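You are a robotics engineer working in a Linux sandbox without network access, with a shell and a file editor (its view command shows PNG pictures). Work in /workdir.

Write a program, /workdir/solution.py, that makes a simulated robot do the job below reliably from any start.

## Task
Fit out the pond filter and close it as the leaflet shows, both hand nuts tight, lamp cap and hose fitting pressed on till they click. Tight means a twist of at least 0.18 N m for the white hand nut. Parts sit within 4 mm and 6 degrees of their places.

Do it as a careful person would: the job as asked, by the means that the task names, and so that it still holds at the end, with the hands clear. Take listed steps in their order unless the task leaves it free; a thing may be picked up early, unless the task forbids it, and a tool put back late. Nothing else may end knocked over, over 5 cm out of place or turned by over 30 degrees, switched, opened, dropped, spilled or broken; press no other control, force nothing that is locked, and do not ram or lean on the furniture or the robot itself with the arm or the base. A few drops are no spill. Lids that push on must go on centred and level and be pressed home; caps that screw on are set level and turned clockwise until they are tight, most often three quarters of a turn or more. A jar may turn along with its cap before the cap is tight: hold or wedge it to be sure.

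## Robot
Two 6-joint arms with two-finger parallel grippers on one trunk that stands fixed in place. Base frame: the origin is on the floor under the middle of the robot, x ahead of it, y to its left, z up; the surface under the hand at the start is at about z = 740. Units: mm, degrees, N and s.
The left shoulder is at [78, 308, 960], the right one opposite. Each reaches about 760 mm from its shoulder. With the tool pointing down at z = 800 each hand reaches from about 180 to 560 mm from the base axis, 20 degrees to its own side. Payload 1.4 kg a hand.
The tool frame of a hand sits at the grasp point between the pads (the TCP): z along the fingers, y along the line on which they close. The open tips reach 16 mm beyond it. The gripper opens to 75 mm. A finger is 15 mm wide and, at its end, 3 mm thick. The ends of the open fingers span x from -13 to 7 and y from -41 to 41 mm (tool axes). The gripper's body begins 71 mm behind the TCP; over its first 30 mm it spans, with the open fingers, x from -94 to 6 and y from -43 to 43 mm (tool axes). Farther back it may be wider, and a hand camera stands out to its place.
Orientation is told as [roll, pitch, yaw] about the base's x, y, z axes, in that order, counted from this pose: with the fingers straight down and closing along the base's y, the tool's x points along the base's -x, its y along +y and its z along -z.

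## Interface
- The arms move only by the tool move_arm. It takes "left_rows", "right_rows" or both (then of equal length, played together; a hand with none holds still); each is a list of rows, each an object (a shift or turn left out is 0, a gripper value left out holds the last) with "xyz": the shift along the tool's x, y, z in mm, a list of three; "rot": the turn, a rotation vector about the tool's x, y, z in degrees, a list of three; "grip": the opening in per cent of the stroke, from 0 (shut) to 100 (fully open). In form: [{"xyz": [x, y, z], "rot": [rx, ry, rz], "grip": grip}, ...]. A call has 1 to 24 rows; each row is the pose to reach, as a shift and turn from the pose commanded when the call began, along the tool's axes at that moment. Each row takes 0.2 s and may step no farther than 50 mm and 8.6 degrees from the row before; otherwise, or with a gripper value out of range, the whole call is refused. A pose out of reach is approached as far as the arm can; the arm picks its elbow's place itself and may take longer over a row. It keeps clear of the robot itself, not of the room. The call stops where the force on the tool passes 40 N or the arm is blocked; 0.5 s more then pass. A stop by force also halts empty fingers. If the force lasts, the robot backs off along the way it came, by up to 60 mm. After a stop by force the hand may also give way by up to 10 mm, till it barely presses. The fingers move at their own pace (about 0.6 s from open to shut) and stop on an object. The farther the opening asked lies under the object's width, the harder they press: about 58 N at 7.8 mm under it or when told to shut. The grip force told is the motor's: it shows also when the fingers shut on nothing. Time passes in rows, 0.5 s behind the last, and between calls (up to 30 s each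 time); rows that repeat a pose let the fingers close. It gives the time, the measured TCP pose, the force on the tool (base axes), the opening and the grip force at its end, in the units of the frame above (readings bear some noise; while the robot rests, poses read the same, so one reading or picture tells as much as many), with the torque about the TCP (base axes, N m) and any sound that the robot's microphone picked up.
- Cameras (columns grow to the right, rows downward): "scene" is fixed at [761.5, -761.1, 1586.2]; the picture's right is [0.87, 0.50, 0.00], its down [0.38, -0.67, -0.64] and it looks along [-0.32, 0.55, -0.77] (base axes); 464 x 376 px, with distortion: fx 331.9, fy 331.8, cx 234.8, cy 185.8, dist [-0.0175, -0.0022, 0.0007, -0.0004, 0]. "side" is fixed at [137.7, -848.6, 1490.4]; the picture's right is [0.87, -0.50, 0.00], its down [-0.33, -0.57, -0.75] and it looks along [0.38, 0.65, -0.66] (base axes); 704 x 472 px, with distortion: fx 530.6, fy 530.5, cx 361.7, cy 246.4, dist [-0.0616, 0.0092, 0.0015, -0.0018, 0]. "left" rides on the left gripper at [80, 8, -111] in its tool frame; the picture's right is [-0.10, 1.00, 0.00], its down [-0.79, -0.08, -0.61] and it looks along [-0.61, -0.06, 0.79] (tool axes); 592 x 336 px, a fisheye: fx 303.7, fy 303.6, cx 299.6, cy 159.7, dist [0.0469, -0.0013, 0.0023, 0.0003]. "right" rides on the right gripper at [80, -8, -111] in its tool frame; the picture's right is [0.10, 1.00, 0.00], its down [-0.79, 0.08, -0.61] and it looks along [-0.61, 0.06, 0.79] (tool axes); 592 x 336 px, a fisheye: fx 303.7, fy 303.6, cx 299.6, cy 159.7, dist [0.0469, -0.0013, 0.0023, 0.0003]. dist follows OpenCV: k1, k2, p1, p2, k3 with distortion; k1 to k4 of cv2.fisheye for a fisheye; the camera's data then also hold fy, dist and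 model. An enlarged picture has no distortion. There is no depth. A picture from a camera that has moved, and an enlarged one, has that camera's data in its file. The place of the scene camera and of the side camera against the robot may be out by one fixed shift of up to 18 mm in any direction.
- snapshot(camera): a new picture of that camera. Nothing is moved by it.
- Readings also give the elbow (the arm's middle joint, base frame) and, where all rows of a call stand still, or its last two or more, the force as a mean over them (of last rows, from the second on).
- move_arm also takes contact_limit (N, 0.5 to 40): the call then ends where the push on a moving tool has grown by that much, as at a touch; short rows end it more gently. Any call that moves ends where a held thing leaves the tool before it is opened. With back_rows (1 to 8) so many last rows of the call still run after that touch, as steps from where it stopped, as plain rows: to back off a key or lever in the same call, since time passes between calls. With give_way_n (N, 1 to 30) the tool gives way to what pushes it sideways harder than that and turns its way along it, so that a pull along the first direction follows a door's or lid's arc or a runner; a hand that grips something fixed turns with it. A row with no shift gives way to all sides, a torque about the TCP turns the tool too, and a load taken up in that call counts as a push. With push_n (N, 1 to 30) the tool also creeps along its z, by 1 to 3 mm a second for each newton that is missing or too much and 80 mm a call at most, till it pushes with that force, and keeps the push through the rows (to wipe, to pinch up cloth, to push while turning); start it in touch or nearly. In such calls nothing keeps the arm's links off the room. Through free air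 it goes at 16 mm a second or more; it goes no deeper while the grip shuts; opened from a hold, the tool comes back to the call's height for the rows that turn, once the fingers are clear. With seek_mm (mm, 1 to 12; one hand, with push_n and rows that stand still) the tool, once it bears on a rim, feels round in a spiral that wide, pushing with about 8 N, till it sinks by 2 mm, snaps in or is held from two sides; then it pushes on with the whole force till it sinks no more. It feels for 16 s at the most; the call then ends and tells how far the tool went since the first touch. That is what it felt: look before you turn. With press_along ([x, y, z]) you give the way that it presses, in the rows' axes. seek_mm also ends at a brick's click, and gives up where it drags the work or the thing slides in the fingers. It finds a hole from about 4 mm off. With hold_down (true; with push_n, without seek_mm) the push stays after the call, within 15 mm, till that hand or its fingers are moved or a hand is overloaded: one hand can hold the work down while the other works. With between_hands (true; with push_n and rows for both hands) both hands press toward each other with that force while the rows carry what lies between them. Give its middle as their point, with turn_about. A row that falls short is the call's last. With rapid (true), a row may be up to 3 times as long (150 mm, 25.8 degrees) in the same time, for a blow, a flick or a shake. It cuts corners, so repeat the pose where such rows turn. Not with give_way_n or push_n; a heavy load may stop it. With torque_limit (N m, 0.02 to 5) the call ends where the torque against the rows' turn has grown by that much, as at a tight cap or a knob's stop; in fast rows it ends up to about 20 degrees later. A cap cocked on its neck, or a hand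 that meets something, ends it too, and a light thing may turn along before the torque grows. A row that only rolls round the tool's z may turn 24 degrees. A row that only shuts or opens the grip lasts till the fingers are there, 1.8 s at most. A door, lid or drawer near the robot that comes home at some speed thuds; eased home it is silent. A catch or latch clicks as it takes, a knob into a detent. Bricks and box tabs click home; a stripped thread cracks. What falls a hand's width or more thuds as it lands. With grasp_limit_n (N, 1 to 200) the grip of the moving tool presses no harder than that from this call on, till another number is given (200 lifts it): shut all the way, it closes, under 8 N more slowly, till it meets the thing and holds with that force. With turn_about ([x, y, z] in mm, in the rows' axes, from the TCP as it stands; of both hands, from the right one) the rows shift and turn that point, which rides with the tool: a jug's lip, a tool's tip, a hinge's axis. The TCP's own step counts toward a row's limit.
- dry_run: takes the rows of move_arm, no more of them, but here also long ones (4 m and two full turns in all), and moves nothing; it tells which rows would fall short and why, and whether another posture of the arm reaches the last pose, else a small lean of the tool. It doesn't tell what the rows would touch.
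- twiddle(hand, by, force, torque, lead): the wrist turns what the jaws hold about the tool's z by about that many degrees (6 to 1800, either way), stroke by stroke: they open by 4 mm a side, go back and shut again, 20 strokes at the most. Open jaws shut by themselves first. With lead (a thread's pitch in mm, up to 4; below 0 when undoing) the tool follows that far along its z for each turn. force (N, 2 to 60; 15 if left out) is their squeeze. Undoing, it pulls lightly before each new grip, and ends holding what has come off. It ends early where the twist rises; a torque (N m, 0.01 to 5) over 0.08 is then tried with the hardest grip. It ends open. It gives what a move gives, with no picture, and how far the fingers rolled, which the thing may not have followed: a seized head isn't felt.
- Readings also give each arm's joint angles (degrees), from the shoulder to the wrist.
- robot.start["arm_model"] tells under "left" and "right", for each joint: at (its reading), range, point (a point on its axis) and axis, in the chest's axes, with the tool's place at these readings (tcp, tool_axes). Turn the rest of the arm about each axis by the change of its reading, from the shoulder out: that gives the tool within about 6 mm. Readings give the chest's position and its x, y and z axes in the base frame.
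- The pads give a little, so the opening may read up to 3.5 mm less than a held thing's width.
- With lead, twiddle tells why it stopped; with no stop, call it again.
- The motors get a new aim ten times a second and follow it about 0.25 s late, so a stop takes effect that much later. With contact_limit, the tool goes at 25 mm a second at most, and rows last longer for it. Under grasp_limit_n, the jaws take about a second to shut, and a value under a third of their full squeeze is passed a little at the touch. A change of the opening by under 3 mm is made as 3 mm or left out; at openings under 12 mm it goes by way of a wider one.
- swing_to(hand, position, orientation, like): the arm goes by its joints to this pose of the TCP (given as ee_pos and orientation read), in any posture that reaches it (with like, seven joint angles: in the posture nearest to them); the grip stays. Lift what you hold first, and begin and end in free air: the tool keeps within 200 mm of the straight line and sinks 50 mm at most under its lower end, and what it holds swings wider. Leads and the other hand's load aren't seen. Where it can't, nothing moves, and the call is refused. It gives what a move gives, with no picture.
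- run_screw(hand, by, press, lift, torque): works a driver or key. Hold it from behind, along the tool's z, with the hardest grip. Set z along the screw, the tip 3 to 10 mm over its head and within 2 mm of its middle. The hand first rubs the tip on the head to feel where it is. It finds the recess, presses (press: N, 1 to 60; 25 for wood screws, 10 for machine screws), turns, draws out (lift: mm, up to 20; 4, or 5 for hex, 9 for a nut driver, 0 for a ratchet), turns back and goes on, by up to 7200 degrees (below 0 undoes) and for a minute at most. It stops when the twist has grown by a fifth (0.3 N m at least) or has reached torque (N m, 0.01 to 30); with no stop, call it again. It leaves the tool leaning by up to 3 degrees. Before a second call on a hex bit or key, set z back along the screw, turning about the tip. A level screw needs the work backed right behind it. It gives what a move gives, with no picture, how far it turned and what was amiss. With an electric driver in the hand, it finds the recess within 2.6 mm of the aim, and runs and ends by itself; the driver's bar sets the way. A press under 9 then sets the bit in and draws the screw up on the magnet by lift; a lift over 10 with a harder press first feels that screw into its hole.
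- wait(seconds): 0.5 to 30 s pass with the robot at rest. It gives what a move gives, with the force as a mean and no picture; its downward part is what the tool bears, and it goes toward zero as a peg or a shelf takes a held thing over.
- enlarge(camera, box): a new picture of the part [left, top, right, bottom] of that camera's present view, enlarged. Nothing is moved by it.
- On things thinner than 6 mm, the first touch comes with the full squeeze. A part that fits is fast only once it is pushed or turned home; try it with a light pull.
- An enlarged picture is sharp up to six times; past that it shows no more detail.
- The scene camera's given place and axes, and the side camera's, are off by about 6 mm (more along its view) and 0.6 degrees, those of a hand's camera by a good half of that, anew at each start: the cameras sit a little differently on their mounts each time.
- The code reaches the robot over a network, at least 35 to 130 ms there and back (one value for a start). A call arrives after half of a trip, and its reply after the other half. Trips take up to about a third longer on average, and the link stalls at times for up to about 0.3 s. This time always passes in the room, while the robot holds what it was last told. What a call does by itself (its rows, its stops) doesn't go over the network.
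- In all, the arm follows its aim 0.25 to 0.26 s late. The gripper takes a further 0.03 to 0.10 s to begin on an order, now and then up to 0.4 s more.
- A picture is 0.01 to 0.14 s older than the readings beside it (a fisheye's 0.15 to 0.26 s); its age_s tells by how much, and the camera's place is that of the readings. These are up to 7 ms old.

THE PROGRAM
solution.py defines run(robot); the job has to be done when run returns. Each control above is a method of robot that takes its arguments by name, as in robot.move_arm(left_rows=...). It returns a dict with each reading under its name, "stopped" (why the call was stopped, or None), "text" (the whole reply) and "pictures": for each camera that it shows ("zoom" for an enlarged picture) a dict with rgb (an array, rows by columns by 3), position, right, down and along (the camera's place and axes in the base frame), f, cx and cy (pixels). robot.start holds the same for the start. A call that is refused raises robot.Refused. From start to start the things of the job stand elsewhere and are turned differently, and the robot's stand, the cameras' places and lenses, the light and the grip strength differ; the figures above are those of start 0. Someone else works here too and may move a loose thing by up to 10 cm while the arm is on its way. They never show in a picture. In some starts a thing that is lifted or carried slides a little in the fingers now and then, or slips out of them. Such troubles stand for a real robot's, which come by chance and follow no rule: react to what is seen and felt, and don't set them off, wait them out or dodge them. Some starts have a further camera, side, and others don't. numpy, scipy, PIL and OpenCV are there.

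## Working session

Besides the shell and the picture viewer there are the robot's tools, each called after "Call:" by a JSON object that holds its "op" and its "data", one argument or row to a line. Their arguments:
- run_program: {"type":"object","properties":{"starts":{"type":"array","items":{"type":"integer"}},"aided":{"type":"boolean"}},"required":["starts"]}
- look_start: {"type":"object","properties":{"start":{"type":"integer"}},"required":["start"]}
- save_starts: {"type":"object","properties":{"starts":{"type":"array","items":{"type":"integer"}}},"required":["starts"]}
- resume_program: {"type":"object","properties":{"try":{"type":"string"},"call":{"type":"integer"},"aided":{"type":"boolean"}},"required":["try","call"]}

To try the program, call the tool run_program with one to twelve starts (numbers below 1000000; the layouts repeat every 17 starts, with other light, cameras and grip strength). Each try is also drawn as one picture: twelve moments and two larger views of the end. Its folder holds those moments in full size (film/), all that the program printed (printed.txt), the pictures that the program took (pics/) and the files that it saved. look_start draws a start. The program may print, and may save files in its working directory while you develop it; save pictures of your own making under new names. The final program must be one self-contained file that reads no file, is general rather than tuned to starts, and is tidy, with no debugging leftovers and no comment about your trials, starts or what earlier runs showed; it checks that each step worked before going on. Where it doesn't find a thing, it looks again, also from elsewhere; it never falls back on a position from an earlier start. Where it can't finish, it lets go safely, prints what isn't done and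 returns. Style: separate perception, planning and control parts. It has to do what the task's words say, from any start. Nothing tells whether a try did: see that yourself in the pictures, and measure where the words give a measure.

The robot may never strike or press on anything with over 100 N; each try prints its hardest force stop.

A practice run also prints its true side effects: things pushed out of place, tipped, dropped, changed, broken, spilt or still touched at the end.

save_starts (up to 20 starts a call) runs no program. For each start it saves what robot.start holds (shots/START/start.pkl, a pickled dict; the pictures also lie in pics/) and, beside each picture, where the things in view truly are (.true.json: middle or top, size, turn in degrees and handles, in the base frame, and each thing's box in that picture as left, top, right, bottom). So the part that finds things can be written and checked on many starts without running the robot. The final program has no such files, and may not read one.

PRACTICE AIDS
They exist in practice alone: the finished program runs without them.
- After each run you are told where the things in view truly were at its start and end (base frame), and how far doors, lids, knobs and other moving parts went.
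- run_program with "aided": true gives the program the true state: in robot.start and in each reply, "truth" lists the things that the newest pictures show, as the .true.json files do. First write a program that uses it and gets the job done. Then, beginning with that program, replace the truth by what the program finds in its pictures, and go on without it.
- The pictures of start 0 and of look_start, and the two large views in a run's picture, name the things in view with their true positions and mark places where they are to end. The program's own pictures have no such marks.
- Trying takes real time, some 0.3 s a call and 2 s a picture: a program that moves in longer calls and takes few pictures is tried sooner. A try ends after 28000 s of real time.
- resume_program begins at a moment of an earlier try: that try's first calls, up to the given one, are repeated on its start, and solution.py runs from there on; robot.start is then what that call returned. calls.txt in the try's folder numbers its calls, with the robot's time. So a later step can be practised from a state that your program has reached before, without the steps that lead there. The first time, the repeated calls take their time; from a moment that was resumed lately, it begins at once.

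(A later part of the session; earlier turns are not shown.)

```bash
cd /workdir; cat src/k_handling.py src/k_screwing.py
```

```text
# ======================================================================================
# Control: taking and placing
# ======================================================================================


class Transfer:
    """One hand takes one thing and leaves it at a station."""

    def __init__(self, rig, thing, leg):
        self.rig, self.world, self.thing, self.limb = rig, rig.world, thing, leg.limb
        self.arm, self.width, self.station = rig.arms[leg.limb], leg.grasp.width, leg.destination
        self.style, self.opening = leg.style, opening_for(self.width, leg.style) + 1
        self.grip = inverse(thing.frame) @ swivelled(leg.tool, -leg.style.swivel)
        self.twin, self.watcher = None, None

    def posture(self, tool):
        return self.limb.chain.solve(tool)

    def approach(self, lift, later=()):
        """Brings the open fingers round the thing. The other arm makes way for that and for the later postures."""
        thing, limb, arm = self.thing, self.limb, self.arm

        def tool(height):
            return shifted(swivelled(thing.frame @ self.grip, self.style.swivel), height * Z)

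        self.rig.go(limb, [self.posture(tool(lift)), self.posture(tool(0)), *later], self.opening)
        self.find_again(wide=True)
        top = apply(thing.frame, thing.shape.corners)[:, 2].max() - apply(tool(0), FINGERTIP)[2]
        arm.slide(tool(min(lift, top + 9)))
        self.find_again()
        arm.settle(tool(min(lift, top + 9)), PAD_MIDDLE, np.r_[2, 2, 4, [2 * DEG] * 3])
        arm.slide(tool(1), 0.3)
        self.find_again()
        self.centre_on(tool(0))

    def centre_on(self, tool, yaw_play=2 * DEG):
        if self.arm.settle(tool, PAD_MIDDLE, np.r_[1.3, 1.3, 1.5, 2 * DEG, 2 * DEG, yaw_play]) > 2.5:
            raise Trouble(f"the fingers don't get to the {self.thing.name}")

    def close(self, squeeze):
        self.arm.shut(squeeze)
        note("shut", self.limb.opening, self.width)
        under, over = (16, 3 + 30 * abs(self.style.swivel)) if self.style.cramped else (5.5, 3)
        if not -min(under, self.width / 2) < self.limb.opening - self.width < over:
            raise Trouble(f"the fingers missed the {self.thing.name}")

    def take(self, lift):
        self.approach(lift)
        self.close(self.thing.part.squeeze)
        self.world.clamp(self.thing, self.limb, self.grip)
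        self.thing.width = np.clip(self.width, round(self.limb.opening), round(self.limb.opening) + 6)
        self.arm.drag.bear(self.thing.part.weight)
        self.arm.rise(lift)
        if self.style.cramped and not self.find_in_hand():
            raise Unseen(self.thing)

    def find_in_hand(self):
        """Looks for a held thing that may have turned or slid far in the fingers."""
        thing, pads = self.thing, self.limb.frame @ pose(PAD_MIDDLE)
        steps = [np.r_[0, 0, 0, axis * size * DEG]
                 for axis in (X, Y, Z, pads[2, :3]) for size in (-42, -28, -14, 14, 28, 42)]
        steps += [np.r_[axis * size, 0, 0, 0] for axis in (X, Z) for size in (-14, -7, 7, 14)]
        guesses = [thing.frame] + [nudged(pads, step) @ inverse(pads) @ thing.frame for step in steps]
        picture = self.rig.shoot(self.limb, around(thing, 15))
        return self.world.relocate(picture, thing, guesses, in_fingers(thing, (3, 1, 3), 6))

    def back_out(self, source):
        """Takes the hand up into free air after a setback, with the thing if it still has it."""
        thing, limb = self.thing, self.limb
        if thing.holder is limb:
            self.arm.shut(thing.part.squeeze)
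            if limb.opening < 0.42 * thing.width:
                nearest = min((source, self.station), key=lambda s: np.linalg.norm((s.frame - thing.frame)[:2, 3]))
                frame = pose(np.r_[thing.frame[:2, 3], nearest.frame[2, 3]], thing.frame[:3, :3])
                self.world.put(thing, frame, spread(10, 10))
        if thing.holder is not limb and limb.opening < self.opening - 3:
            self.arm.open(self.opening)
        heights = np.arange(0, 131, 10.0)
        postures = self.posture(np.array([shifted(limb.frame, height * Z) for height in heights]))
        gaps = Space(self.world, limb, alone=True).clearance(limb.within_limits(postures))
        if gaps[0] < 12:
            self.arm.rise(heights[np.minimum(gaps, 16).argmax()])

    def find_again(self, wide=False):
        thing, tank = self.thing, self.world.things["tank"]
        if wide:
            picture = self.rig.shoot(self.limb)
            self.world.observe_fingers(picture)
            if not thing.rides_on(tank):
                self.world.observe(picture, tank)
            elif self.measure_holder(picture, True) is False:
                raise Moved(tank)
        heading, fresh = thing.part.has_heading(thing.frame), self.world.picture_count - thing.seen_at < 6
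        picture = self.rig.shoot(self.limb, around(thing, 8))
        usual, unusual = resting(thing.frame, 0.5, 0.3 * heading), resting(thing.frame, 6, 6 * heading)
        found = self.world.track(picture, thing, usual, unusual, least=0.42 if fresh else 0.48)
        if found is False or not (found or fresh):
            raise Moved(thing)

    def goal(self, height):
        """The tool's pose that has the thing so high over the station."""
        return shifted(self.station.frame @ self.twin, height * Z) @ inverse(self.thing.unknown.value)

    @property
    def height(self):
        return self.thing.frame[2, 3] - self.station.frame[2, 3]

    @property
    def foot(self):
        return self.thing.unknown.value[:3, 3]

    def bring(self):
        thing, limb, station = self.thing, self.limb, self.station
        for style in (Style(0.2, min(self.style.gap, GAP)), Style(0.2, LEAST_GAP)):
            access = Access(self.world, limb, thing, station, [grasp_on(thing)], style)
            access.check()
            if np.isfinite(access.costs[0]):
                break
        else:
            raise Trouble(f"the {thing.name} can't be put down as it is held")
        self.twin, self.opening = thing.part.twins[access.all_costs[0].argmin()], opening_for(thing.width, style) + 1
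        postures = [self.posture(self.goal(height)) for height in (station.lift, station.lift / 2, 0)]
        self.rig.go(limb, postures)
        if station.holder:
            other = self.world.other(limb)
            points = np.vstack([apply(thing.frame, thing.shape.corners[::7]), self.rim_points()])
            keep_off = [body for posture in postures for body in limb.bodies(posture)]
            sight = thing.frame[:3, 3] - (limb.frame @ limb.mount.value)[:3, 3]
            if self.rig.view(other, points, hidden=[thing, station.holder], keep_off=keep_off, unlike=[sight]):
                self.watcher = other

    def rim_points(self):
        tank = self.world.things["tank"].frame
        middle = np.clip(apply(inverse(tank), self.station.frame[:3, 3])[0], -85, 85)
        return apply(tank, [(middle + x, y, LID_TOP) for x in both(75) for y in both(75)])

    def shoot(self, limb):
        points = around(self.thing, 8)
        return self.rig.shoot(limb, np.vstack([points, self.rim_points()]) if self.station.holder else points)

    def measure_holder(self, picture, stirred):
        """Tells whether the tank, or the lid on it, is where the map has it. None if too little shows."""
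        tank, lid = self.world.things["tank"], self.world.things["lid"]
        return verdict([self.world.track(picture, thing, resting(thing.frame, 0.25, 0.08, 0) * stirred,
                                         resting(thing.frame, 5, 3), 0.55)
                        for thing in ((tank, lid) if lid.holder is tank else (tank,))])

    def inspect(self, slipped=False):
        """Measures the held thing against what it goes into, with both cameras. Tells whether it was seen."""
        thing, seen, holder_seen = self.thing, [], []
        for limb in filter(None, (self.limb, self.watcher)):
            picture = self.shoot(limb)
            if self.station.holder:
                holder_seen.append(self.measure_holder(picture, not seen))
            usual = in_fingers(thing, (0.3, 0.1, 0.3), (0.1, 0.4, 0.1)) * (not seen)
            unusual = in_fingers(thing, (4, 0.3, 4), (1, 7, 1)) if slipped else None
            seen.append(self.world.track(picture, thing, usual, unusual))
        note("inspect", self)
        if verdict(holder_seen) is False:
            raise Moved(self.world.things["tank"])
        return any(seen)

    def lower_to(self, height):
        """Goes straight up or down, in steps so short that what blocks the thing is not pressed hard."""
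        for level in np.linspace(self.height, height, int(abs(height - self.height) / 26) + 2)[1:]:
            self.arm.slide(self.goal(level), 0.35, free=False)
            if self.height > level + 9:
                return False
        return True

    def enter(self, height, *play):
        """Gets the thing through a gate, and tries anew if it lands on the edge."""
        turn = min(play) / self.thing.shape.high[:2].max() if self.thing.part.symmetry in (1, 2) else 1.0
        tolerances = np.r_[play, 3, 1.5 * DEG, 1.5 * DEG, turn]
        for attempt in range(8):
            if self.height < height - 3:
                return
            if abs(self.height - height - HOVER) > 4:
                if not self.lower_to(height + HOVER + 1):
                    raise Trouble(f"the {self.thing.name} is caught on the way down")
            if min(play) < 1.4 or attempt:
                self.aim(height, tolerances * (3, 3, 1, 1, 1, 3))
                self.inspect(slipped=attempt > 1)
            self.aim(height, tolerances, 0.5 * max(0, attempt - 1) * rotation(Z * 2.4 * attempt)[0])
            self.arm.drop(self.height - height + 7, self.foot)
            note("dropped", height, self.height)
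            if self.height > height - 3 and height < 30 and self.station.push > 8:
                self.arm.press(min(0.6 * self.station.push, 12), self.foot)
                note("pushed", height, self.height)
            if self.height > height - 3:
                self.arm.drop(self.height - height - HOVER, self.foot)
        raise Trouble(f"the {self.thing.name} does not go in")

    def aim(self, height, tolerances, aside=0.0):
        self.arm.settle(shifted(self.goal(height), aside), self.foot, tolerances, self.station.frame[:3, :3], HOVER)

    def put_down(self):
        station = self.station
        if not self.inspect(slipped=True):
            raise Unseen(self.thing)
        self.arm.clicked = False
        for gate in station.gates:
            self.enter(*gate)
        if not station.gates:
            self.lower_to(HOVER + 1)
            self.aim(0, np.r_[3, 3, 3, [1.5 * DEG] * 2, 4 * DEG])
        self.lower_to(-2 if station.holder else -3.5)
        for force in (max(station.push, 2), 22):
            self.arm.press(force, self.foot, station.clicks)
            note("seated", self.height)
            if station.clicks or not station.gates:
                return
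            self.inspect()
            if self.height < 3.2:
                return
        if self.height > 4.5:
            raise Trouble(f"the {self.thing.name} does not go home")

    def let_go(self):
        thing, world, station = self.thing, self.world, self.station
        self.arm.relax()
        world.hand_over(thing, station.holder, spread(0.5, 0.5) if station.gates else spread(1.5, 2))
        if station.clicks:
            world.put(thing, shifted(station.local, 2.5 * Z * (not self.arm.clicked)), spread(0.7, 0.5), station.holder)
        elif not station.gates:
            world.pin(thing.estimate(), station.frame @ self.twin, resting(thing.frame, 50, 50))
        self.arm.open(self.opening)
        self.arm.rise(station.lift)

    def press_home(self):
        """Presses with the fingertips on a thing that sits in its place, until it clicks."""
        arm, thing = self.arm, self.thing
        top = apply(thing.frame, Z * thing.shape.high[2])
        above = shifted(self.limb.frame, top + 9 * Z - apply(self.limb.frame, FINGERTIP))
        arm.rise(max(0, above[2, 3] - self.limb.frame[2, 3]))
        arm.open(15)
        arm.slide(above, 0.3)
        arm.settle(above, FINGERTIP, np.r_[1.5, 1.5, 3, [3 * DEG] * 3])
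        arm.drop(11, FINGERTIP)
        arm.press(42, FINGERTIP, for_click=True)
        arm.rise(30)
        arm.open(self.opening)
        if not arm.clicked:
            raise Trouble(f"the {thing.name} does not click")
        self.world.put(thing, self.station.local, spread(0.7, 0.5), self.station.holder)

    def check(self):
        """Makes sure that the thing has stayed where it was left."""
        thing, station, seen = self.thing, self.station, []
        if station.clicks and not self.arm.clicked:
            self.press_home()
        for viewer in filter(None, (self.limb, self.watcher)):
            picture = self.shoot(viewer)
            if station.holder:
                self.measure_holder(picture, viewer is self.limb)
            seen.append(self.world.track(picture, thing, spread(0.7, 0.7), spread(3, 4), 0.6))
        note("left", self)
        miss = apply(thing.frame, thing.shape.centre) - apply(station.frame @ self.twin, thing.shape.centre)
        amiss = np.linalg.norm(miss) > 5.5 or angle_between(thing.frame[:3, 2], station.frame[:3, 2]) > 7 * DEG
        if not station.clicks and (verdict(seen) is False or (station.gates and amiss)):
            raise Trouble(f"the {thing.name} has not stayed in its place")


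def verdict(findings):
    """True if any picture showed a thing where it should be, None if none could tell."""
    return max((finding for finding in findings if finding is not None), default=None)


def around(thing, margin):
    """The corners of a box round a thing."""
    low, high = thing.shape.low - margin, thing.shape.high + margin
    return apply(thing.frame, list(itertools.product(*zip(low, high))))


# ======================================================================================
# Control: turning a nut
# ======================================================================================


class Screwing(Transfer):
    """One hand turns a nut that sits on its stud, stroke by stroke, until it is tight."""

    PITCH, STIFF, TIGHT = 1.25, 0.35, 450.0

    def __init__(self, rig, thing, leg, reach):
        super().__init__(rig, thing, leg)
        self.reach, self.stance = reach, inverse(self.station.frame) @ leg.tool
        self.grip = inverse(thing.frame) @ self.tool(0)
        self.twin, self.gripped_at = np.eye(4), 0.0

    def tool(self, yaw, sink=0.0):
        """The pose in which the hand holds the nut, turned clockwise by yaw from the middle of its swing."""
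        return self.station.frame @ upright((0, 0, self.height - sink), -yaw) @ self.stance

    @property
    def yaw(self):
        return -yaw_of(inverse(self.station.frame) @ self.limb.frame @ inverse(self.stance))

    def swing(self, end, speed, sink=0.0, **options):
        yaws = np.linspace(self.yaw, end, int(abs(end - self.yaw) / (5 * DEG)) + 2)[1:]
        tools = np.array([self.tool(yaw, sink) for yaw in yaws])
        self.arm.follow(self.limb.within_limits(self.posture(tools)), speed, free=False, **options)

    def grip_at(self, yaw):
        """Opens the fingers, swings to yaw and takes the nut anew."""
        self.arm.open(self.opening)
        self.arm.wake()
        self.swing(yaw, 1.0)
        picture = self.shoot(self.limb)
        self.measure_holder(picture, True)
        usual, unusual = spread((0.1, 0.1, 0.2), (0.1, 0.1, 3)), spread((0.5, 0.5, 2), (1, 1, 12))
        if not self.world.track(picture, self.thing, usual, unusual):
            self.find_again()
        self.centre_on(self.tool(yaw), 4 * DEG)
        self.close(HARDEST_GRIP)
        self.gripped_at = self.yaw

    def count_turn(self):
        turn = self.yaw - self.gripped_at
        self.thing.unknown.value = self.thing.unknown.value @ upright(-Z * self.PITCH * turn / (2 * np.pi), -turn)
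        self.gripped_at += turn
        note("turned", turn / DEG, self.height)

    def stroke(self, end):
        """Turns the nut, and tells whether it became stiff on the way."""
        try:
            self.swing(end, 0.6, 1.5, torque_limit=self.STIFF)
        except Trouble as trouble:
            if "torque" not in str(trouble):
                raise
            return True
        finally:
            self.count_turn()
        return False

    def run(self):
        self.approach(24, self.posture(np.array([self.tool(share * self.reach) for share in (-1, -0.5, 0.5, 1)])))
        turned = 0.0
        while turned < 10 * 2 * np.pi:
            reach = self.reach if self.height > 4.2 else min(self.reach, 30 * DEG)
            turned += 2 * reach
            self.grip_at(-reach)
            if not self.stroke(reach):
                continue
            self.grip_at(-8 * DEG)
            tight = self.arm.twist(self.station.frame[:3, 3], self.TIGHT, 26 * DEG)
            self.count_turn()
            if tight and self.height < 6:
                self.let_go()
                return self.check()
            if tight:
                self.stroke(-self.reach)
        raise Trouble(f"the {self.thing.name} does not get tight")
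```

```bash
cd /workdir; cat src/l_job.py src/e_filter.py
```

```text
# ======================================================================================
# Control: the job
# ======================================================================================


class Job:
    """Works through the leaflet's steps, and gets over setbacks."""

    def __init__(self, robot):
        self.world = Map(robot.start, job_parts())
        self.rig = Rig(robot, self.world)
        self.things = self.world.things
        self.seats = seats(self.things)
        self.to_do = list(self.seats)

    def get_bearings(self):
        for name, place in IN_RACK.items():
            thing = self.things[name]
            leeway = spread(0.7, (0.3, 1.5, 0.3)) if thing.part.symmetry else spread((0.7, 0.7, 0.3), (0.7, 0.7, 0))
            self.world.put(thing, pose(place), leeway, self.things["rack"])
        chart(self.world, self.rig.survey())
        with contextlib.suppress(Trouble):
            self.search_for(self.things.values())
        self.search_for([self.things["tank"]])

    def search_for(self, things):
        """Looks over the table from other places for as long as one of the things is not on the map."""
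        for look in [lambda: self.rig.survey(SECOND_SURVEY)] + [
                functools.partial(self.rig.look_round, np.array([470, y, TABLE_Z]), 5) for y in (0, 330, -330)]:
            if not all(thing.known for thing in things):
                note("missing", [thing.name for thing in things if not thing.known])
                chart(self.world, look(), thorough=True)
        for thing in things:
            if not thing.known:
                raise Trouble(f"the {thing.name} can't be found")

    def where(self, thing):
        """The station at which a thing is now."""
        seat = self.seats[thing.name]
        if thing.holder in self.rig.arms:
            return Station(None, thing.frame)
        return Station(thing.holder, thing.unknown.value, seat.lift if thing.holder is seat.holder else 45.0)

    def find_again(self, thing, stations=()):
        middle = np.r_[thing.frame[:2, 3], TABLE_Z]
        for look in (lambda: self.rig.look_round(middle, 2), lambda: self.rig.look_round(middle, 5), self.rig.survey):
            thing.placed = True
            if review(self.world, look(), thing, middle, stations):
                return
        self.search_for([thing])

    def plan(self, thing, target, setbacks):
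        """The next move of a thing toward a station. If there seems to be none, it is put down and looked at anew."""
        leg = next_leg(self.world, thing, self.where(thing), target, setbacks)
        if leg is None:
            if thing.holder in self.rig.arms:
                self.set_down(thing)
            self.find_again(thing, [self.where(thing)] if thing.holder else [])
            leg = next_leg(self.world, thing, self.where(thing), target, setbacks)
        if leg is None:
            raise Trouble(f"the {thing.name} is out of reach")
        note("leg", leg.limb.name, leg.style)
        return leg

    def recover(self, transfer, source, trouble):
        """Gets the hand free after a setback, and finds out where things are now."""
        thing = transfer.thing
        transfer.back_out(source)
        if isinstance(trouble, Moved) and trouble.thing is not thing:
            self.find_again(trouble.thing)
        if isinstance(trouble, Unseen) and thing.holder is transfer.limb and not transfer.find_in_hand():
            self.set_down(thing)
        if thing.holder is not transfer.limb:
            self.find_again(thing, [station for station in (source, transfer.station) if station.holder])

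    def carry(self, thing, target, most=16, until_handy=False):
        """Gets a thing to a station in as many moves as that takes, or only as far as a place where it is handy."""
        self.search_for([thing])
        source, setbacks = self.where(thing), 0
        for _ in range(most):
            transfer = Transfer(self.rig, thing, persist(self.plan, thing, target, setbacks))
            try:
                if thing.holder is not transfer.limb:
                    source = self.where(thing)
                    transfer.take(source.lift)
                transfer.bring()
                transfer.put_down()
                transfer.let_go()
                transfer.check()
                if transfer.station is target or (until_handy and is_handy(self.world, thing)):
                    return
            except Trouble as trouble:
                note("trouble", trouble)
                print(f"Setback with the {thing.name}: {trouble}.")
                setbacks += 1
                persist(self.recover, transfer, source, trouble)
        raise Trouble(f"the {thing.name} could not be put in its place")

    def fetch_early(self, thing):
        """Takes a lying thing to a free spot if rolling a little could take it out of reach. It may fail."""
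        if thing.known and not is_handy(self.world, thing):
            with contextlib.suppress(Trouble):
                for station in free_spots(self.world, thing, [0])[:1]:
                    self.carry(thing, station, 6, until_handy=True)
            self.empty_hands()

    def tighten(self, nut):
        seat = self.seats[nut.name]
        station = Station(seat.holder, shifted(seat.local, (LID_TOP - THREAD_TOP) * Z), 24, seat.gates)
        for _ in range(5):
            leg, reach = screwing_leg(self.world, nut, station)
            if leg is None:
                raise Trouble(f"the {nut.name} is out of reach")
            note("leg", leg.limb.name, reach / DEG, np.arccos(-leg.tool[2, 2]) / DEG)
            screwing = Screwing(self.rig, nut, leg, reach)
            try:
                return screwing.run()
            except Trouble as trouble:
                note("trouble", trouble)
                print(f"Setback in tightening the {nut.name}: {trouble}.")
                persist(screwing.back_out, seat)
                persist(self.find_again, seat.holder)
                on_stud = upright(np.r_[seat.local[:2, 3], nut.unknown.value[2, 3]], yaw_of(nut.unknown.value))
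                self.world.put(nut, on_stud, spread((0.3, 0.3, 1.5), (0.3, 0.3, 10)), seat.holder)
                if isinstance(trouble, Moved) and trouble.thing is nut:
                    persist(self.find_again, nut, [self.where(nut)])
                if nut.holder is not seat.holder:
                    self.carry(nut, seat)
        raise Trouble(f"the {nut.name} could not be tightened")

    def set_down(self, thing):
        """Leaves a thing that is still in a hand on the table, turned about as it is now."""
        limb, rests = thing.holder, thing.shape.rests
        for number in sorted(thing.part.rest_numbers, key=lambda k: -rests[k][2, :3] @ thing.frame[2, :3]):
            for station in free_spots(self.world, thing, [number]):
                transfer = Transfer(self.rig, thing, Leg(limb, grasp_on(thing), limb.frame, station))
                with contextlib.suppress(Trouble):
                    transfer.bring()
                    transfer.lower_to(-3)
                    return transfer.let_go()
        self.world.hand_over(thing, None, spread(5, 5))
        self.rig.arms[limb].open(thing.width + 2 * GAP)

    def empty_hands(self):
        for thing in self.things.values():
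            if thing.holder in self.rig.arms:
                with contextlib.suppress(Trouble):
                    self.set_down(thing)

    def withdraw(self):
        """Takes the hands away from the work."""
        self.empty_hands()
        for limb in 2 * list(self.rig.arms):
            with contextlib.suppress(Trouble):
                self.rig.park(limb)

    def work(self):
        persist(self.get_bearings)
        for name in list(self.to_do):
            note("begin", self, name)
            if name == "lid":
                self.fetch_early(self.things["hose fitting"])
            self.carry(self.things[name], self.seats[name])
            if "nut" in name:
                self.tighten(self.things[name])
            self.to_do.remove(name)

    def run(self):
        try:
            self.work()
            print("The filter is fitted out and closed: both nuts are tight, and cap and fitting have clicked.")
        except (Trouble, self.rig.robot.Refused) as trouble:
            print(f"Stopped: {trouble}. Not done: {', '.join(self.to_do)}.")
        finally:
            self.withdraw()


def run(robot):
    Job(robot).run()

# ======================================================================================
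# Perception: the filter
# ======================================================================================

STATE_SIZE = 330


class Estimate:
    """A frame, and the step that it takes for each change of the filter's state."""

    def __init__(self, frame, slopes=None):
        self.frame = frame
        self.slopes = np.zeros((6, STATE_SIZE)) if slopes is None else slopes

    def __matmul__(self, other):
        return Estimate(self.frame @ other.frame, adjoint(inverse(other.frame)) @ self.slopes + other.slopes)

    def inverse(self):
        return Estimate(inverse(self.frame), -adjoint(self.frame) @ self.slopes)


class Unknown:
    """A frame or a vector that the filter estimates."""

    def __init__(self, value, span):
        self.value, self.span = value, span

    def estimate(self):
        result = Estimate(self.value)
        result.slopes[:, self.span] = np.eye(6)
        return result

    def correct(self, change):
        own = change[self.span]
        self.value = nudged(self.value, own) if self.value.ndim == 2 else self.value + own


class Filter:
    """An extended Kalman filter over poses and calibration."""

    def __init__(self):
        self.covariance = np.zeros((STATE_SIZE, STATE_SIZE))
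        self.unknowns = []

    def add(self, value, covariance):
        first = self.unknowns[-1].span.stop if self.unknowns else 0
        self.unknowns.append(Unknown(value, slice(first, first + len(covariance))))
        self.loosen(self.unknowns[-1].span, covariance)
        return self.unknowns[-1]

    def doubt(self, estimate):
        return estimate.slopes @ self.covariance @ estimate.slopes.T

    def loosen(self, span, covariance):
        self.covariance[span, span] += covariance

    def fade(self, span, share):
        self.covariance[span] *= share
        self.covariance[:, span] *= share

    def assign(self, unknown, estimate):
        shared, own = estimate.slopes @ self.covariance, self.doubt(estimate)
        self.covariance[unknown.span], self.covariance[:, unknown.span] = shared, shared.T
        self.covariance[unknown.span, unknown.span] = own
        unknown.value = estimate.frame

    def update(self, estimate, information, gradient, noise):
        """Takes in a fit of the estimate that was made with its doubt and this noise as the prior."""
        shared = estimate.slopes @ self.covariance
        weight = np.linalg.solve(np.eye(6) + information @ (shared @ estimate.slopes.T + noise), information)
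        self.covariance -= shared.T @ (weight + weight.T) @ shared / 2
        for unknown in self.unknowns:
            unknown.correct(gradient @ shared)


class Limb:
    """Where an arm truly is: its readings, corrected for each joint's offset, sag, play and drift."""

    DRIFT = 0.2 * DEG
    SAG = np.array([0, -0.4, 0, -1, -2, 0]) * DEG

    def __init__(self, name, start, kalman):
        self.name, self.filter = name, kalman
        self.chain = Chain(start["arm_model"][name], np.round(start["chest position"]))
        self.angles, self.play = None, np.zeros(6)
        deviations = np.r_[[2.0] * 6, (0, 0.5, 0.5, 0.8, 1, 1), [0.1] * 6, [self.DRIFT / DEG] * 6] * DEG
        self.errors = kalman.add(np.r_[np.zeros(6), self.SAG, np.zeros(12)], np.diag(deviations ** 2))
        self.read(start)
        told = inverse(self.chain.tool(self.angles)) @ Picture(start["pictures"][name]).told
        self.mount = kalman.add(told, spread(3, 0.3))

    def read(self, reply):
        turn = Rotation.from_euler("xyz", reply[self.name + "_orientation"], degrees=True).as_matrix()
        told = pose(reply[self.name + "_ee_pos"], turn @ FINGERS_DOWN)
        self.readings, self.opening = list(reply[self.name + "_joint angles"]), reply[self.name + "_gripper_width"]
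        self.move_to(self.chain.read(self.readings, told))

    def move_to(self, angles):
        if self.angles is not None:
            travel = angles - self.angles
            self.play = np.clip(self.play + travel / (0.15 * DEG), -1, 1)
            self.shake(np.exp(-(np.linalg.norm(travel) / (40 * DEG)) ** 0.6))
        self.angles = angles

    def shake(self, kept=0.3):
        """Forgets some of the drift, as after a move or a push."""
        drift = slice(self.errors.span.stop - 6, self.errors.span.stop)
        self.errors.value[-6:] *= kept
        self.filter.fade(drift, kept)
        self.filter.loosen(drift, np.eye(6) * self.DRIFT ** 2 * (1 - kept ** 2))

    def error_terms(self, angles):
        load = self.chain.levers(angles, HAND_WEIGHT_AT) / 300
        return np.hstack([np.eye(6), np.diag(load), np.diag(self.play), np.eye(6)])

    def true_angles(self, readings=None):
        readings = self.angles if readings is None else readings
        return readings + self.error_terms(readings) @ self.errors.value

    def readings_for(self, angles):
        guess = angles - self.errors.value[:6]
        return angles - self.error_terms(guess) @ self.errors.value

    def room(self, postures):
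        return self.chain.room(postures - self.errors.value[:6])

    def within_limits(self, postures):
        offset = self.true_angles() - self.angles
        offset[2] = 0
        return np.clip(postures, self.chain.limits[:, 0] + offset, self.chain.limits[:, 1] + offset)

    def estimate(self):
        angles = self.true_angles()
        result = Estimate(self.chain.tool(angles))
        result.slopes[:, self.errors.span] = self.chain.jacobian(angles) @ self.error_terms(self.angles)
        return result

    @property
    def frame(self):
        return self.chain.tool(self.true_angles())

    def bodies(self, posture=None):
        frames = self.chain.frames(self.true_angles() if posture is None else posture)
        links = [(shape, frames[joint]) for joint, shape in LINK_SHAPES.items()]
        return [(hand_shape(round(self.opening * 2) / 2), frames[6])] + links
```

```bash
cd /workdir; cat src/h_plan.py
```

```text
# ======================================================================================
# Planning: free space and paths
# ======================================================================================

JOINT_ROOM = 3.5 * DEG


class Space:
    """Tells how far an arm, with what it carries, keeps clear of everything else."""

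    FAR, ARM_GAP, TRUNK_GAP = 40.0, 15.0, 4.0

    def __init__(self, world, limb, opening=None, without=(), loaded=True, alone=False):
        self.limb, self.chain = limb, limb.chain
        self.balls = hand_balls(round(limb.opening if opening is None else opening))
        self.bodies = [(TRUNK, np.eye(4))]
        for thing in world.things.values():
            if thing.holder is limb and loaded:
                cloud = apply(thing.unknown.value, thing.shape.cloud)
                self.balls = np.vstack([self.balls, np.c_[cloud, np.ones(len(cloud))]])
            elif thing.known and thing.holder is not limb and thing not in without:
                self.bodies.append((thing.shape, thing.frame))
        self.other_arm = [] if alone else world.other(limb).bodies()

    def clearance(self, postures):
        """The least gap in each posture. The robot keeps off its trunk by its readings, so these count as well."""
        true = np.reshape(postures, (-1, 6))
        told = self.chain.tool(true + self.limb.angles - self.limb.true_angles())
        hand = self.balls[:, :3] @ told[:, :3, :3].swapaxes(1, 2) + told[:, None, :3, 3]
        gaps = self.gaps(true)
        near = hand[..., 0].min(1) < TRUNK.high[0] + self.FAR
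        if near.any():
            to_trunk = TRUNK.distance(hand[near].reshape(-1, 3)).reshape(near.sum(), -1) - self.balls[:, 3]
            gaps[near] = np.minimum(gaps[near], to_trunk.min(1) - self.TRUNK_GAP)
        return gaps.reshape(np.shape(postures)[:-1])

    def gaps(self, postures):
        frames = self.chain.frames(postures)
        groups = {6: self.balls, **LINK_BALLS}
        radii = np.tile(np.concatenate([balls[:, 3] for balls in groups.values()]), len(frames))
        centres = np.concatenate([balls[:, :3] @ frames[:, k, :3, :3].swapaxes(1, 2) + frames[:, k, None, :3, 3]
                                  for k, balls in groups.items()], axis=1).reshape(-1, 3)
        gaps = np.full(len(centres), self.FAR)
        reach = (radii + self.FAR + self.ARM_GAP)[:, None]
        lows, highs = (centres - reach).T.copy(), (centres + reach).T.copy()
        for number, (shape, frame) in enumerate(self.other_arm + self.bodies):
            corners = apply(frame, shape.corners)
            near = np.ones(len(centres), bool)
            for axis in range(3):
                near &= (lows[axis] < corners[:, axis].max()) & (highs[axis] > corners[:, axis].min())
            if near.any():
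                distances = shape.distance(apply(inverse(frame), centres[near])) - radii[near]
                gaps[near] = np.minimum(gaps[near], distances - self.ARM_GAP * (number < len(self.other_arm)))
        return gaps.reshape(len(frames), -1).min(1)

    def travel(self, starts, ends):
        """About how far the parts of the arm move between postures."""
        return np.linalg.norm((np.asarray(ends) - starts) * (520, 480, 420, 330, 260, 170), axis=-1)

    def path(self, goal, wanted):
        """Postures that lead from the present one to the goal through free air, or None."""
        ends = np.array([self.limb.true_angles(), goal])
        at_ends = np.minimum(self.clearance(ends) - 1.5, wanted)

        def is_free(start, end):
            postures = np.linspace(start, end, int(self.travel(start, end) / 14) + 2)
            needed = (at_ends + 0.25 * np.maximum(self.travel(ends, postures[:, None]) - 10, 0)).min(1)
            return (self.clearance(postures) > np.minimum(needed, wanted)).all()

        if is_free(*ends):
            return [goal]
        nodes = np.vstack([self.raised(ends[0]), self.raised(ends[1]), roaming_postures(self.limb)[:150]])
        nodes = np.vstack([ends, nodes[self.clearance(nodes) > 0.7 * wanted]])
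        lengths = self.travel(nodes[:, None], nodes) + 40
        checked = set()
        for _ in range(250):
            route = cheapest_route(lengths)
            if route is None:
                return None
            for a, b in zip(route, route[1:]):
                if (a, b) not in checked and not is_free(nodes[a], nodes[b]):
                    lengths[a, b] = lengths[b, a] = np.inf
                    break
                checked.add((a, b))
            else:
                return list(nodes[route[1:]])
        return None

    def raised(self, posture):
        """Postures above the given one and drawn back from it."""
        tool = self.chain.tool(posture)
        inward = unit((self.chain.base - tool[:3, 3]) * (1, 1, 0))
        tools = [shifted(tool, up * Z + back * inward) for up in (25, 60, 110, 170, 230) for back in (0, 40, 110)]
        lifted = [posture - np.array([0, shoulder, 0, wrist, 0, 0]) * DEG
                  for shoulder in (6, 14, 25) for wrist in (0, -12)]
        postures = np.vstack([self.chain.solve(np.array(tools)), lifted])
        return postures[self.limb.room(postures) > JOINT_ROOM]


def cheapest_route(costs):
    """The nodes from node 0 to node 1, or None."""
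    totals, before = dijkstra(costs, indices=0, return_predecessors=True)
    route = [1]
    while np.isfinite(totals[1]) and route[0] != 0:
        route.insert(0, before[route[0]])
    return route if route[0] == 0 else None


@functools.lru_cache(maxsize=2)
def roaming_postures(limb):
    """Postures spread over the air above the table, to pass through or to look from."""
    rng, tools = np.random.default_rng(1), []
    for _ in range(9000):
        place = rng.uniform((190, -560, 880), (680, 560, 1130))
        outward = np.arctan2(*(place - limb.chain.base)[1::-1])
        tools.append(tool_pose(place, outward + rng.uniform(-95, 95) * DEG, rng.uniform(-25, 55) * DEG))
    postures = limb.chain.solve(np.array(tools))
    return postures[(limb.chain.room(postures) > 9 * DEG) & (abs(postures[:, 0]) < 75 * DEG)]


def viewpoint(world, limb, points, hidden=(), keep_off=(), unlike=(), distance=260.0):
    """A posture from which the hand's camera sees the points well, and not along the directions given."""
    postures = np.vstack([limb.true_angles(), roaming_postures(limb)])
    cameras = limb.chain.tool(postures) @ limb.mount.value
    middle = np.mean(points, axis=0)
    rays = middle - cameras[:, :3, 3]
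    right, down, along = np.einsum("na,nab->bn", unit(rays), cameras[:, :3, :3])
    space = Space(world, limb)
    space.other_arm += keep_off
    costs = (2 * np.log(np.linalg.norm(rays, axis=1) / distance) ** 2 + space.travel(postures[0], postures) / 2500
             + 1.5 * right ** 2 + 3 * (down + 0.15) ** 2 + 2 * (unit(rays)[:, 2] + 0.7) ** 2)
    for way in unlike:
        cosines = unit(rays) @ unit(way)
        costs += 2.5 * np.maximum(cosines, 0.1) ** 2 + cosines ** 2
    costs[(along < 0.5) | (abs(right) > 0.65) | (abs(down) > 0.4)] = np.inf
    some = np.argsort(costs)[:400]
    some = some[np.isfinite(costs[some]) & (space.clearance(postures[some]) > 30)][:50]
    bodies = [(thing.shape, thing.frame) for thing in world.things.values() if thing.known and thing not in hidden]
    bodies += world.other(limb).bodies() + [(TRUNK_IN_VIEW, np.eye(4))]
    for k in some:
        rays = points - cameras[k, :3, 3]
        own = [(limb.bodies()[0][0], cameras[k] @ inverse(limb.mount.value))]
        depth = cast(own + bodies, cameras[k, :3, 3], unit(rays))[0]
        costs[k] += 5 * np.mean(depth < np.linalg.norm(rays, axis=1) - 4)
    return postures[some[np.argsort(costs[some])[:4]]]


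# ======================================================================================
# Planning: grasps and transfers
# ======================================================================================

GAP, LEAST_GAP = 5, 3

Grasp = collections.namedtuple("Grasp", "tool width cost")

# How a hand comes at a thing: the share of the usual clearance that it keeps and the gap at each open finger.
# In a cramped place it may pinch with its very tips, and be swivelled out of line with the thing.
Style = collections.namedtuple("Style", "reserve gap cramped swivel", defaults=(False, 0))
ROOMY, SNUG = Style(1, GAP), Style(0.6, LEAST_GAP)
CRAMPED = [Style(0.55, gap, True, swivel * DEG) for swivel in range(-45, 46, 9) for gap in (3, 6, 11)]
Leg = collections.namedtuple("Leg", "limb grasp tool destination style", defaults=[ROOMY])


class Station:
    """Where a thing can be taken or left, in its holder's frame, and how far it goes straight up to be free.

    Gates are the heights over the station at which the thing enters a narrow place, each with the
    play that there is along x and y. Push is the force with which the fingers seat it.
    Care weighs against a slanted hand.
    """

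    def __init__(self, holder, local, lift=45.0, gates=(), push=0.0, care=1.0, clicks=False):
        self.holder, self.local, self.lift, self.gates = holder, local, lift, gates
        self.push, self.care, self.clicks = push, care, clicks

    @property
    def frame(self):
        return self.holder.frame @ self.local if self.holder else self.local


@functools.lru_cache(maxsize=None)
def grasps_of(part, cramped=False):
    """The hand's poses, in the part's frame, in which nothing but the pads touches the part."""
    result = []
    for hold in (*part.holds, *part.pinches * cramped):
        balls = hand_balls(hold.width + 6)
        for tilt in np.arange(-180, 180, 7.5) * DEG if hold.frame[2, 2] > 0.9 else [0.0]:
            for retreat in np.clip((0, 1.5, 3, 5), hold.retreat, None):
                tool = hold.frame @ tool_pose((0, 0, 0), 0, tilt) @ pose(-PAD_MIDDLE - retreat * Z)
                if (part.shape.distance(apply(tool, balls[:, :3])) - balls[:, 3]).min() > 2:
                    result.append(Grasp(tool, hold.width, hold.cost + retreat / 4))
                    break
    return result


def grasp_on(thing):
    """The grasp in which a thing is held now."""
    return Grasp(inverse(thing.unknown.value), thing.width, 0)


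def strain(limb, postures, tools, care, least_room):
    """How awkward postures are for exact work; infinite where the arm can't take them."""
    room = limb.room(postures)
    lean = np.arccos(np.clip(-tools[..., 2, 2], -1, 1))
    costs = (care * (lean / (32 * DEG)) ** 2 + np.maximum(0, 1.5 - room / (10 * DEG))
             + (postures[..., 4] / (55 * DEG)) ** 2 + 0.3 * (postures[..., 5] / (100 * DEG)) ** 2)
    return np.where(room > least_room, costs, np.inf)


def swivelled(tools, angle):
    """Hand poses turned about the vertical through their pads."""
    result = tools @ pose(PAD_MIDDLE)
    result[..., :3, :3] = rotation(Z * angle) @ result[..., :3, :3]
    return result @ pose(-PAD_MIDDLE)


def opening_for(width, style):
    return min(width + 2 * style.gap, STROKE - 1)


class Access:
    """What each grasp costs an arm at a station. Until it is checked, only the arm's reach and the table count."""

    def __init__(self, world, limb, thing, station, grasps, style):
        self.world, self.limb, self.station, self.style = world, limb, station, style
        self.thing, self.ignored = thing, [] if style.cramped else [thing]
        self.widths = np.array([grasp.width for grasp in grasps])
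        twins = thing.part.twins_among(72) if style.cramped else thing.part.twins
        tools = np.array([grasp.tool for grasp in grasps])
        self.tools = swivelled(station.frame @ twins @ tools[:, None], style.swivel)
        balls = np.array([hand_balls(opening_for(width, style)).T for width in self.widths])
        lowest = (self.tools[..., 2, :3] @ balls[:, :3] - balls[:, None, 3]).min(-1) + self.tools[..., 2, 3]
        above = lowest > TABLE_Z + 3.5 * style.reserve - 2
        self.all_costs = np.full(above.shape, np.inf)
        self.all_costs[above] = self.reach(self.tools[above], 0) + 0.3 * self.reach(self.tools[above], station.lift)
        self.expected = 3 * np.maximum(0, 1 - (lowest - TABLE_Z) / 9)
        self.checked = False

    @staticmethod
    def lifted(tools, height):
        return tools + np.multiply.outer(height, pose(Z) - np.eye(4))

    def reach(self, tools, height):
        tools = self.lifted(tools, height)
        postures = self.limb.chain.solve(tools)
        return strain(self.limb, postures, tools, self.station.care, JOINT_ROOM * self.style.reserve)

    @property
    def costs(self):
        return (self.all_costs + self.expected * (not self.checked)).min(1)

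    def tool(self, number):
        return self.tools[number, self.all_costs[number].argmin()]

    def check(self):
        self.checked = True
        self.all_costs[self.all_costs > self.all_costs.min() + 20] = np.inf
        self.weigh_clearance(True, np.zeros(1), 0)
        self.all_costs[self.all_costs.argsort(1).argsort(1) >= 7] = np.inf
        for opened in (True, False):
            self.weigh_clearance(opened, np.linspace(0, self.station.lift, int(self.station.lift / 14) + 2), 1)

    def weigh_clearance(self, opened, heights, weight):
        needed = self.style.reserve * (3.5 + 4 * heights / heights.max(initial=1)) - 2
        for width in set(self.widths):
            chosen = np.isfinite(self.all_costs) & (self.widths == width)[:, None]
            if chosen.any():
                opening, ignored = (opening_for(width, self.style), self.ignored) if opened else (width, [self.thing])
                space = Space(self.world, self.limb, opening, ignored, loaded=False, alone=True)
                gaps = space.clearance(self.limb.chain.solve(self.lifted(self.tools[chosen][:, None], heights)))
                tight = 1.5 * np.maximum(0, 1 - gaps.min(1) / 9) + np.maximum(0, 1 - gaps[:, -1] / 20)
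                tight += 3 * self.style.cramped * np.maximum(0, 3 - gaps.min(1))
                self.all_costs[chosen] += np.where((gaps > needed).all(1), weight * tight, np.inf)


def bother(world, thing, station, style):
    """What the cheapest grasp at a station costs."""
    grasps, costs = grasps_of(thing.part, style.cramped), []
    for limb in world.limbs.values():
        access = Access(world, limb, thing, station, grasps, style)
        access.check()
        costs += list(access.costs + [grasp.cost for grasp in grasps])
    return min(costs) + abs(style.swivel) / (15 * DEG)


def is_handy(world, thing):
    """Tells whether a hand gets at a lying thing with room to spare, also once it has rolled a little."""
    frame = thing.frame
    apex = frame[:3, 3] + frame[:3, 2] * np.clip((TABLE_Z - frame[2, 3]) / frame[2, 2], -200, 200)
    stations = [Station(None, upright(apex, angle) @ pose(-apex) @ frame) for angle in (0, *both(30 * DEG))]
    return all(bother(world, thing, station, ROOMY) < np.inf for station in stations)


def free_spots(world, thing, rest_numbers):
    """Stations on the table, away from its edges and from other things."""
    table, shape = world.things["table"], thing.shape
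    half = TABLE_SIZE / 2 - 45
    places = apply(table.frame, np.mgrid[-half[0]:half[0]:15, -half[1]:half[1]:15, 0:1].reshape(3, -1).T)
    bodies = [(other.shape, other.frame) for other in world.things.values()
              if other.known and other not in (thing, table)] + [(TRUNK, np.eye(4))]

    def room(points):
        edge = (TABLE_SIZE / 2 - abs(apply(inverse(table.frame), points)[:, :2])).min(1)
        return np.min([edge] + [body.distance(apply(inverse(frame), points)) for body, frame in bodies], axis=0)

    reaches = np.array([np.linalg.norm((places - limb.chain.base)[:, :2], axis=1) for limb in world.limbs.values()])
    rooms = np.minimum(room(places + 10 * Z), room(places + 100 * Z))
    stations = []
    for reach in (reaches.max(0), *reaches):
        merits = np.minimum(rooms, shape.radius + 35) - abs(reach - 360) / 8
        for _ in range(5):
            place = places[merits.argmax()]
            merits[np.linalg.norm(places - place, axis=1) < 60] = -np.inf
            for rest in (shape.rests[number] for number in rest_numbers):
                centred = shifted(rest, -apply(rest, shape.centre) * (1, 1, 0))
                for yaw in thing.part.distinct_yaws(rest, 30):
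                    frame = upright(place, yaw) @ centred
                    if room(apply(frame, shape.cloud)).min() > 18:
                        stations.append(Station(None, frame))
    return stations


class Ways:
    """The ways on which a thing can get from a source to a target, if need be with rests and new grasps between."""

    def __init__(self, world, thing, source, target, style):
        self.world, self.thing, self.style = world, thing, style
        self.limbs, self.grasps = list(world.limbs.values()), grasps_of(thing.part, style.cramped)
        self.stations, self.accesses = [], []
        if thing.holder in self.limbs:
            self.grasps = [grasp_on(thing)] + self.grasps
        self.add([source, target])
        for access in self.accesses[0] if thing.holder in self.limbs else ():
            access.checked, access.all_costs[:] = True, np.inf
            access.all_costs[0, 0] = 0 if access.limb is thing.holder else np.inf

    def add(self, stations):
        for station in stations:
            style = SNUG if self.style.cramped and self.stations else self.style
            self.stations.append(station)
            self.accesses.append([Access(self.world, limb, self.thing, station, self.grasps, style)
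                                  for limb in self.limbs])

    def cheapest(self, fickleness):
        """The cost of the cheapest way and its first move. Grasps are checked only when a way needs them.

        Fickleness adds chance to the costs, so that a way that has failed is not tried again and again.
        """
        count, own_costs = len(self.grasps), np.tile([grasp.cost + 5.0 for grasp in self.grasps], len(self.limbs))
        for _ in range(200):
            costs = np.array([np.concatenate([access.costs for access in row]) for row in self.accesses])
            costs += np.random.default_rng(fickleness).uniform(0, 2 * fickleness, costs.shape)
            legs = np.array([(costs + row + own_costs).min(1) for row in costs])
            if self.style.cramped and self.stations[1].gates:
                legs[0, 1] = np.inf
            route = cheapest_route(legs)
            if route is None:
                break
            pairs = list(zip(route, route[1:]))
            choices = [(costs[a] + costs[b] + own_costs).argmin() for a, b in pairs]
            needed = [self.accesses[k][choice // count] for choice, pair in zip(choices, pairs) for k in pair]
            if all(access.checked for access in needed):
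                first, number = needed[0], choices[0] % count
                leg = Leg(first.limb, self.grasps[number], first.tool(number), self.stations[route[1]], self.style)
                note("route", [(self.limbs[c // count].name, self.stations[k].frame[:3, 3].round().tolist(), round(np.degrees(np.arccos(-self.accesses[k][c // count].tool(c % count)[2, 2])))) for c, k in zip(choices, route[1:])], legs[route[:-1], route[1:]].sum())
                return legs[route[:-1], route[1:]].sum(), leg
            for access in needed:
                if not access.checked:
                    access.check()
        return np.inf, None


def styles_for(world, thing, source, setbacks):
    """The styles in which a hand may get at a thing, the roomiest first."""
    yield from (ROOMY, SNUG)
    if not (source.holder or thing.holder):
        rng = np.random.default_rng(setbacks)
        costs = {style: bother(world, thing, source, style) + rng.uniform(0, setbacks) for style in CRAMPED}
        yield from sorted((style for style in CRAMPED if costs[style] < np.inf), key=costs.get)[:5]


def next_leg(world, thing, source, target, setbacks=0):
    """The first move toward the target, in the roomiest style that gets there. Or None."""
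    lying, fickleness = source.frame[2, 2] < 0.9, max(0, setbacks - 1)
    rest_numbers = range(min(2, len(thing.shape.rests)) if lying else 1)
    for style in styles_for(world, thing, source, setbacks):
        ways = Ways(world, thing, source, target, style)
        cost, leg = ways.cheapest(fickleness)
        if cost >= 11:
            ways.add(spare_stations(world.things, thing.name) + free_spots(world, thing, rest_numbers))
            leg = ways.cheapest(fickleness)[1] or leg
        if leg:
            return leg
    return None


def screwing_leg(world, nut, station):
    """The arm and the grasp for turning a nut on its stud, and how far that arm can swing to either side.

    The hand heads away from its shoulder. There the big joints hardly move, so their friction hides no twist.
    """
    swings, options = np.arange(0, 91, 10) * DEG, []
    for limb, grasp in itertools.product(world.limbs.values(), grasps_of(nut.part)):
        if abs(grasp.tool[1, 1] - 1) > 1e-3 or grasp.tool[2, 2] > -0.6:
            continue
        outward = np.arctan2(*(station.frame[:3, 3] - limb.chain.base)[1::-1])
        tools = np.array([[upright(station.frame[:3, 3], outward + yaw) @ grasp.tool for yaw in both(swing)]
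                          for swing in swings])
        postures = limb.chain.solve(tools)
        good = limb.room(postures) > np.where(swings > 31 * DEG, 3 * JOINT_ROOM, JOINT_ROOM)[:, None]
        if good[:3].all():
            good &= Space(world, limb, grasp.width + 2 * GAP, [nut], alone=True).clearance(postures) > 3
            reach = swings[np.cumprod(good.all(1)).sum() - 1] * good[0].all()
            cost = grasp.cost + strain(limb, postures[0, 0], tools[0, 0], 3, 0) + 1 / (reach + 1e-3)
            options.append((cost, Leg(limb, grasp, tools[0, 0], station), reach))
    return min(options, key=lambda option: option[0], default=(0, None, 0))[1:]
```

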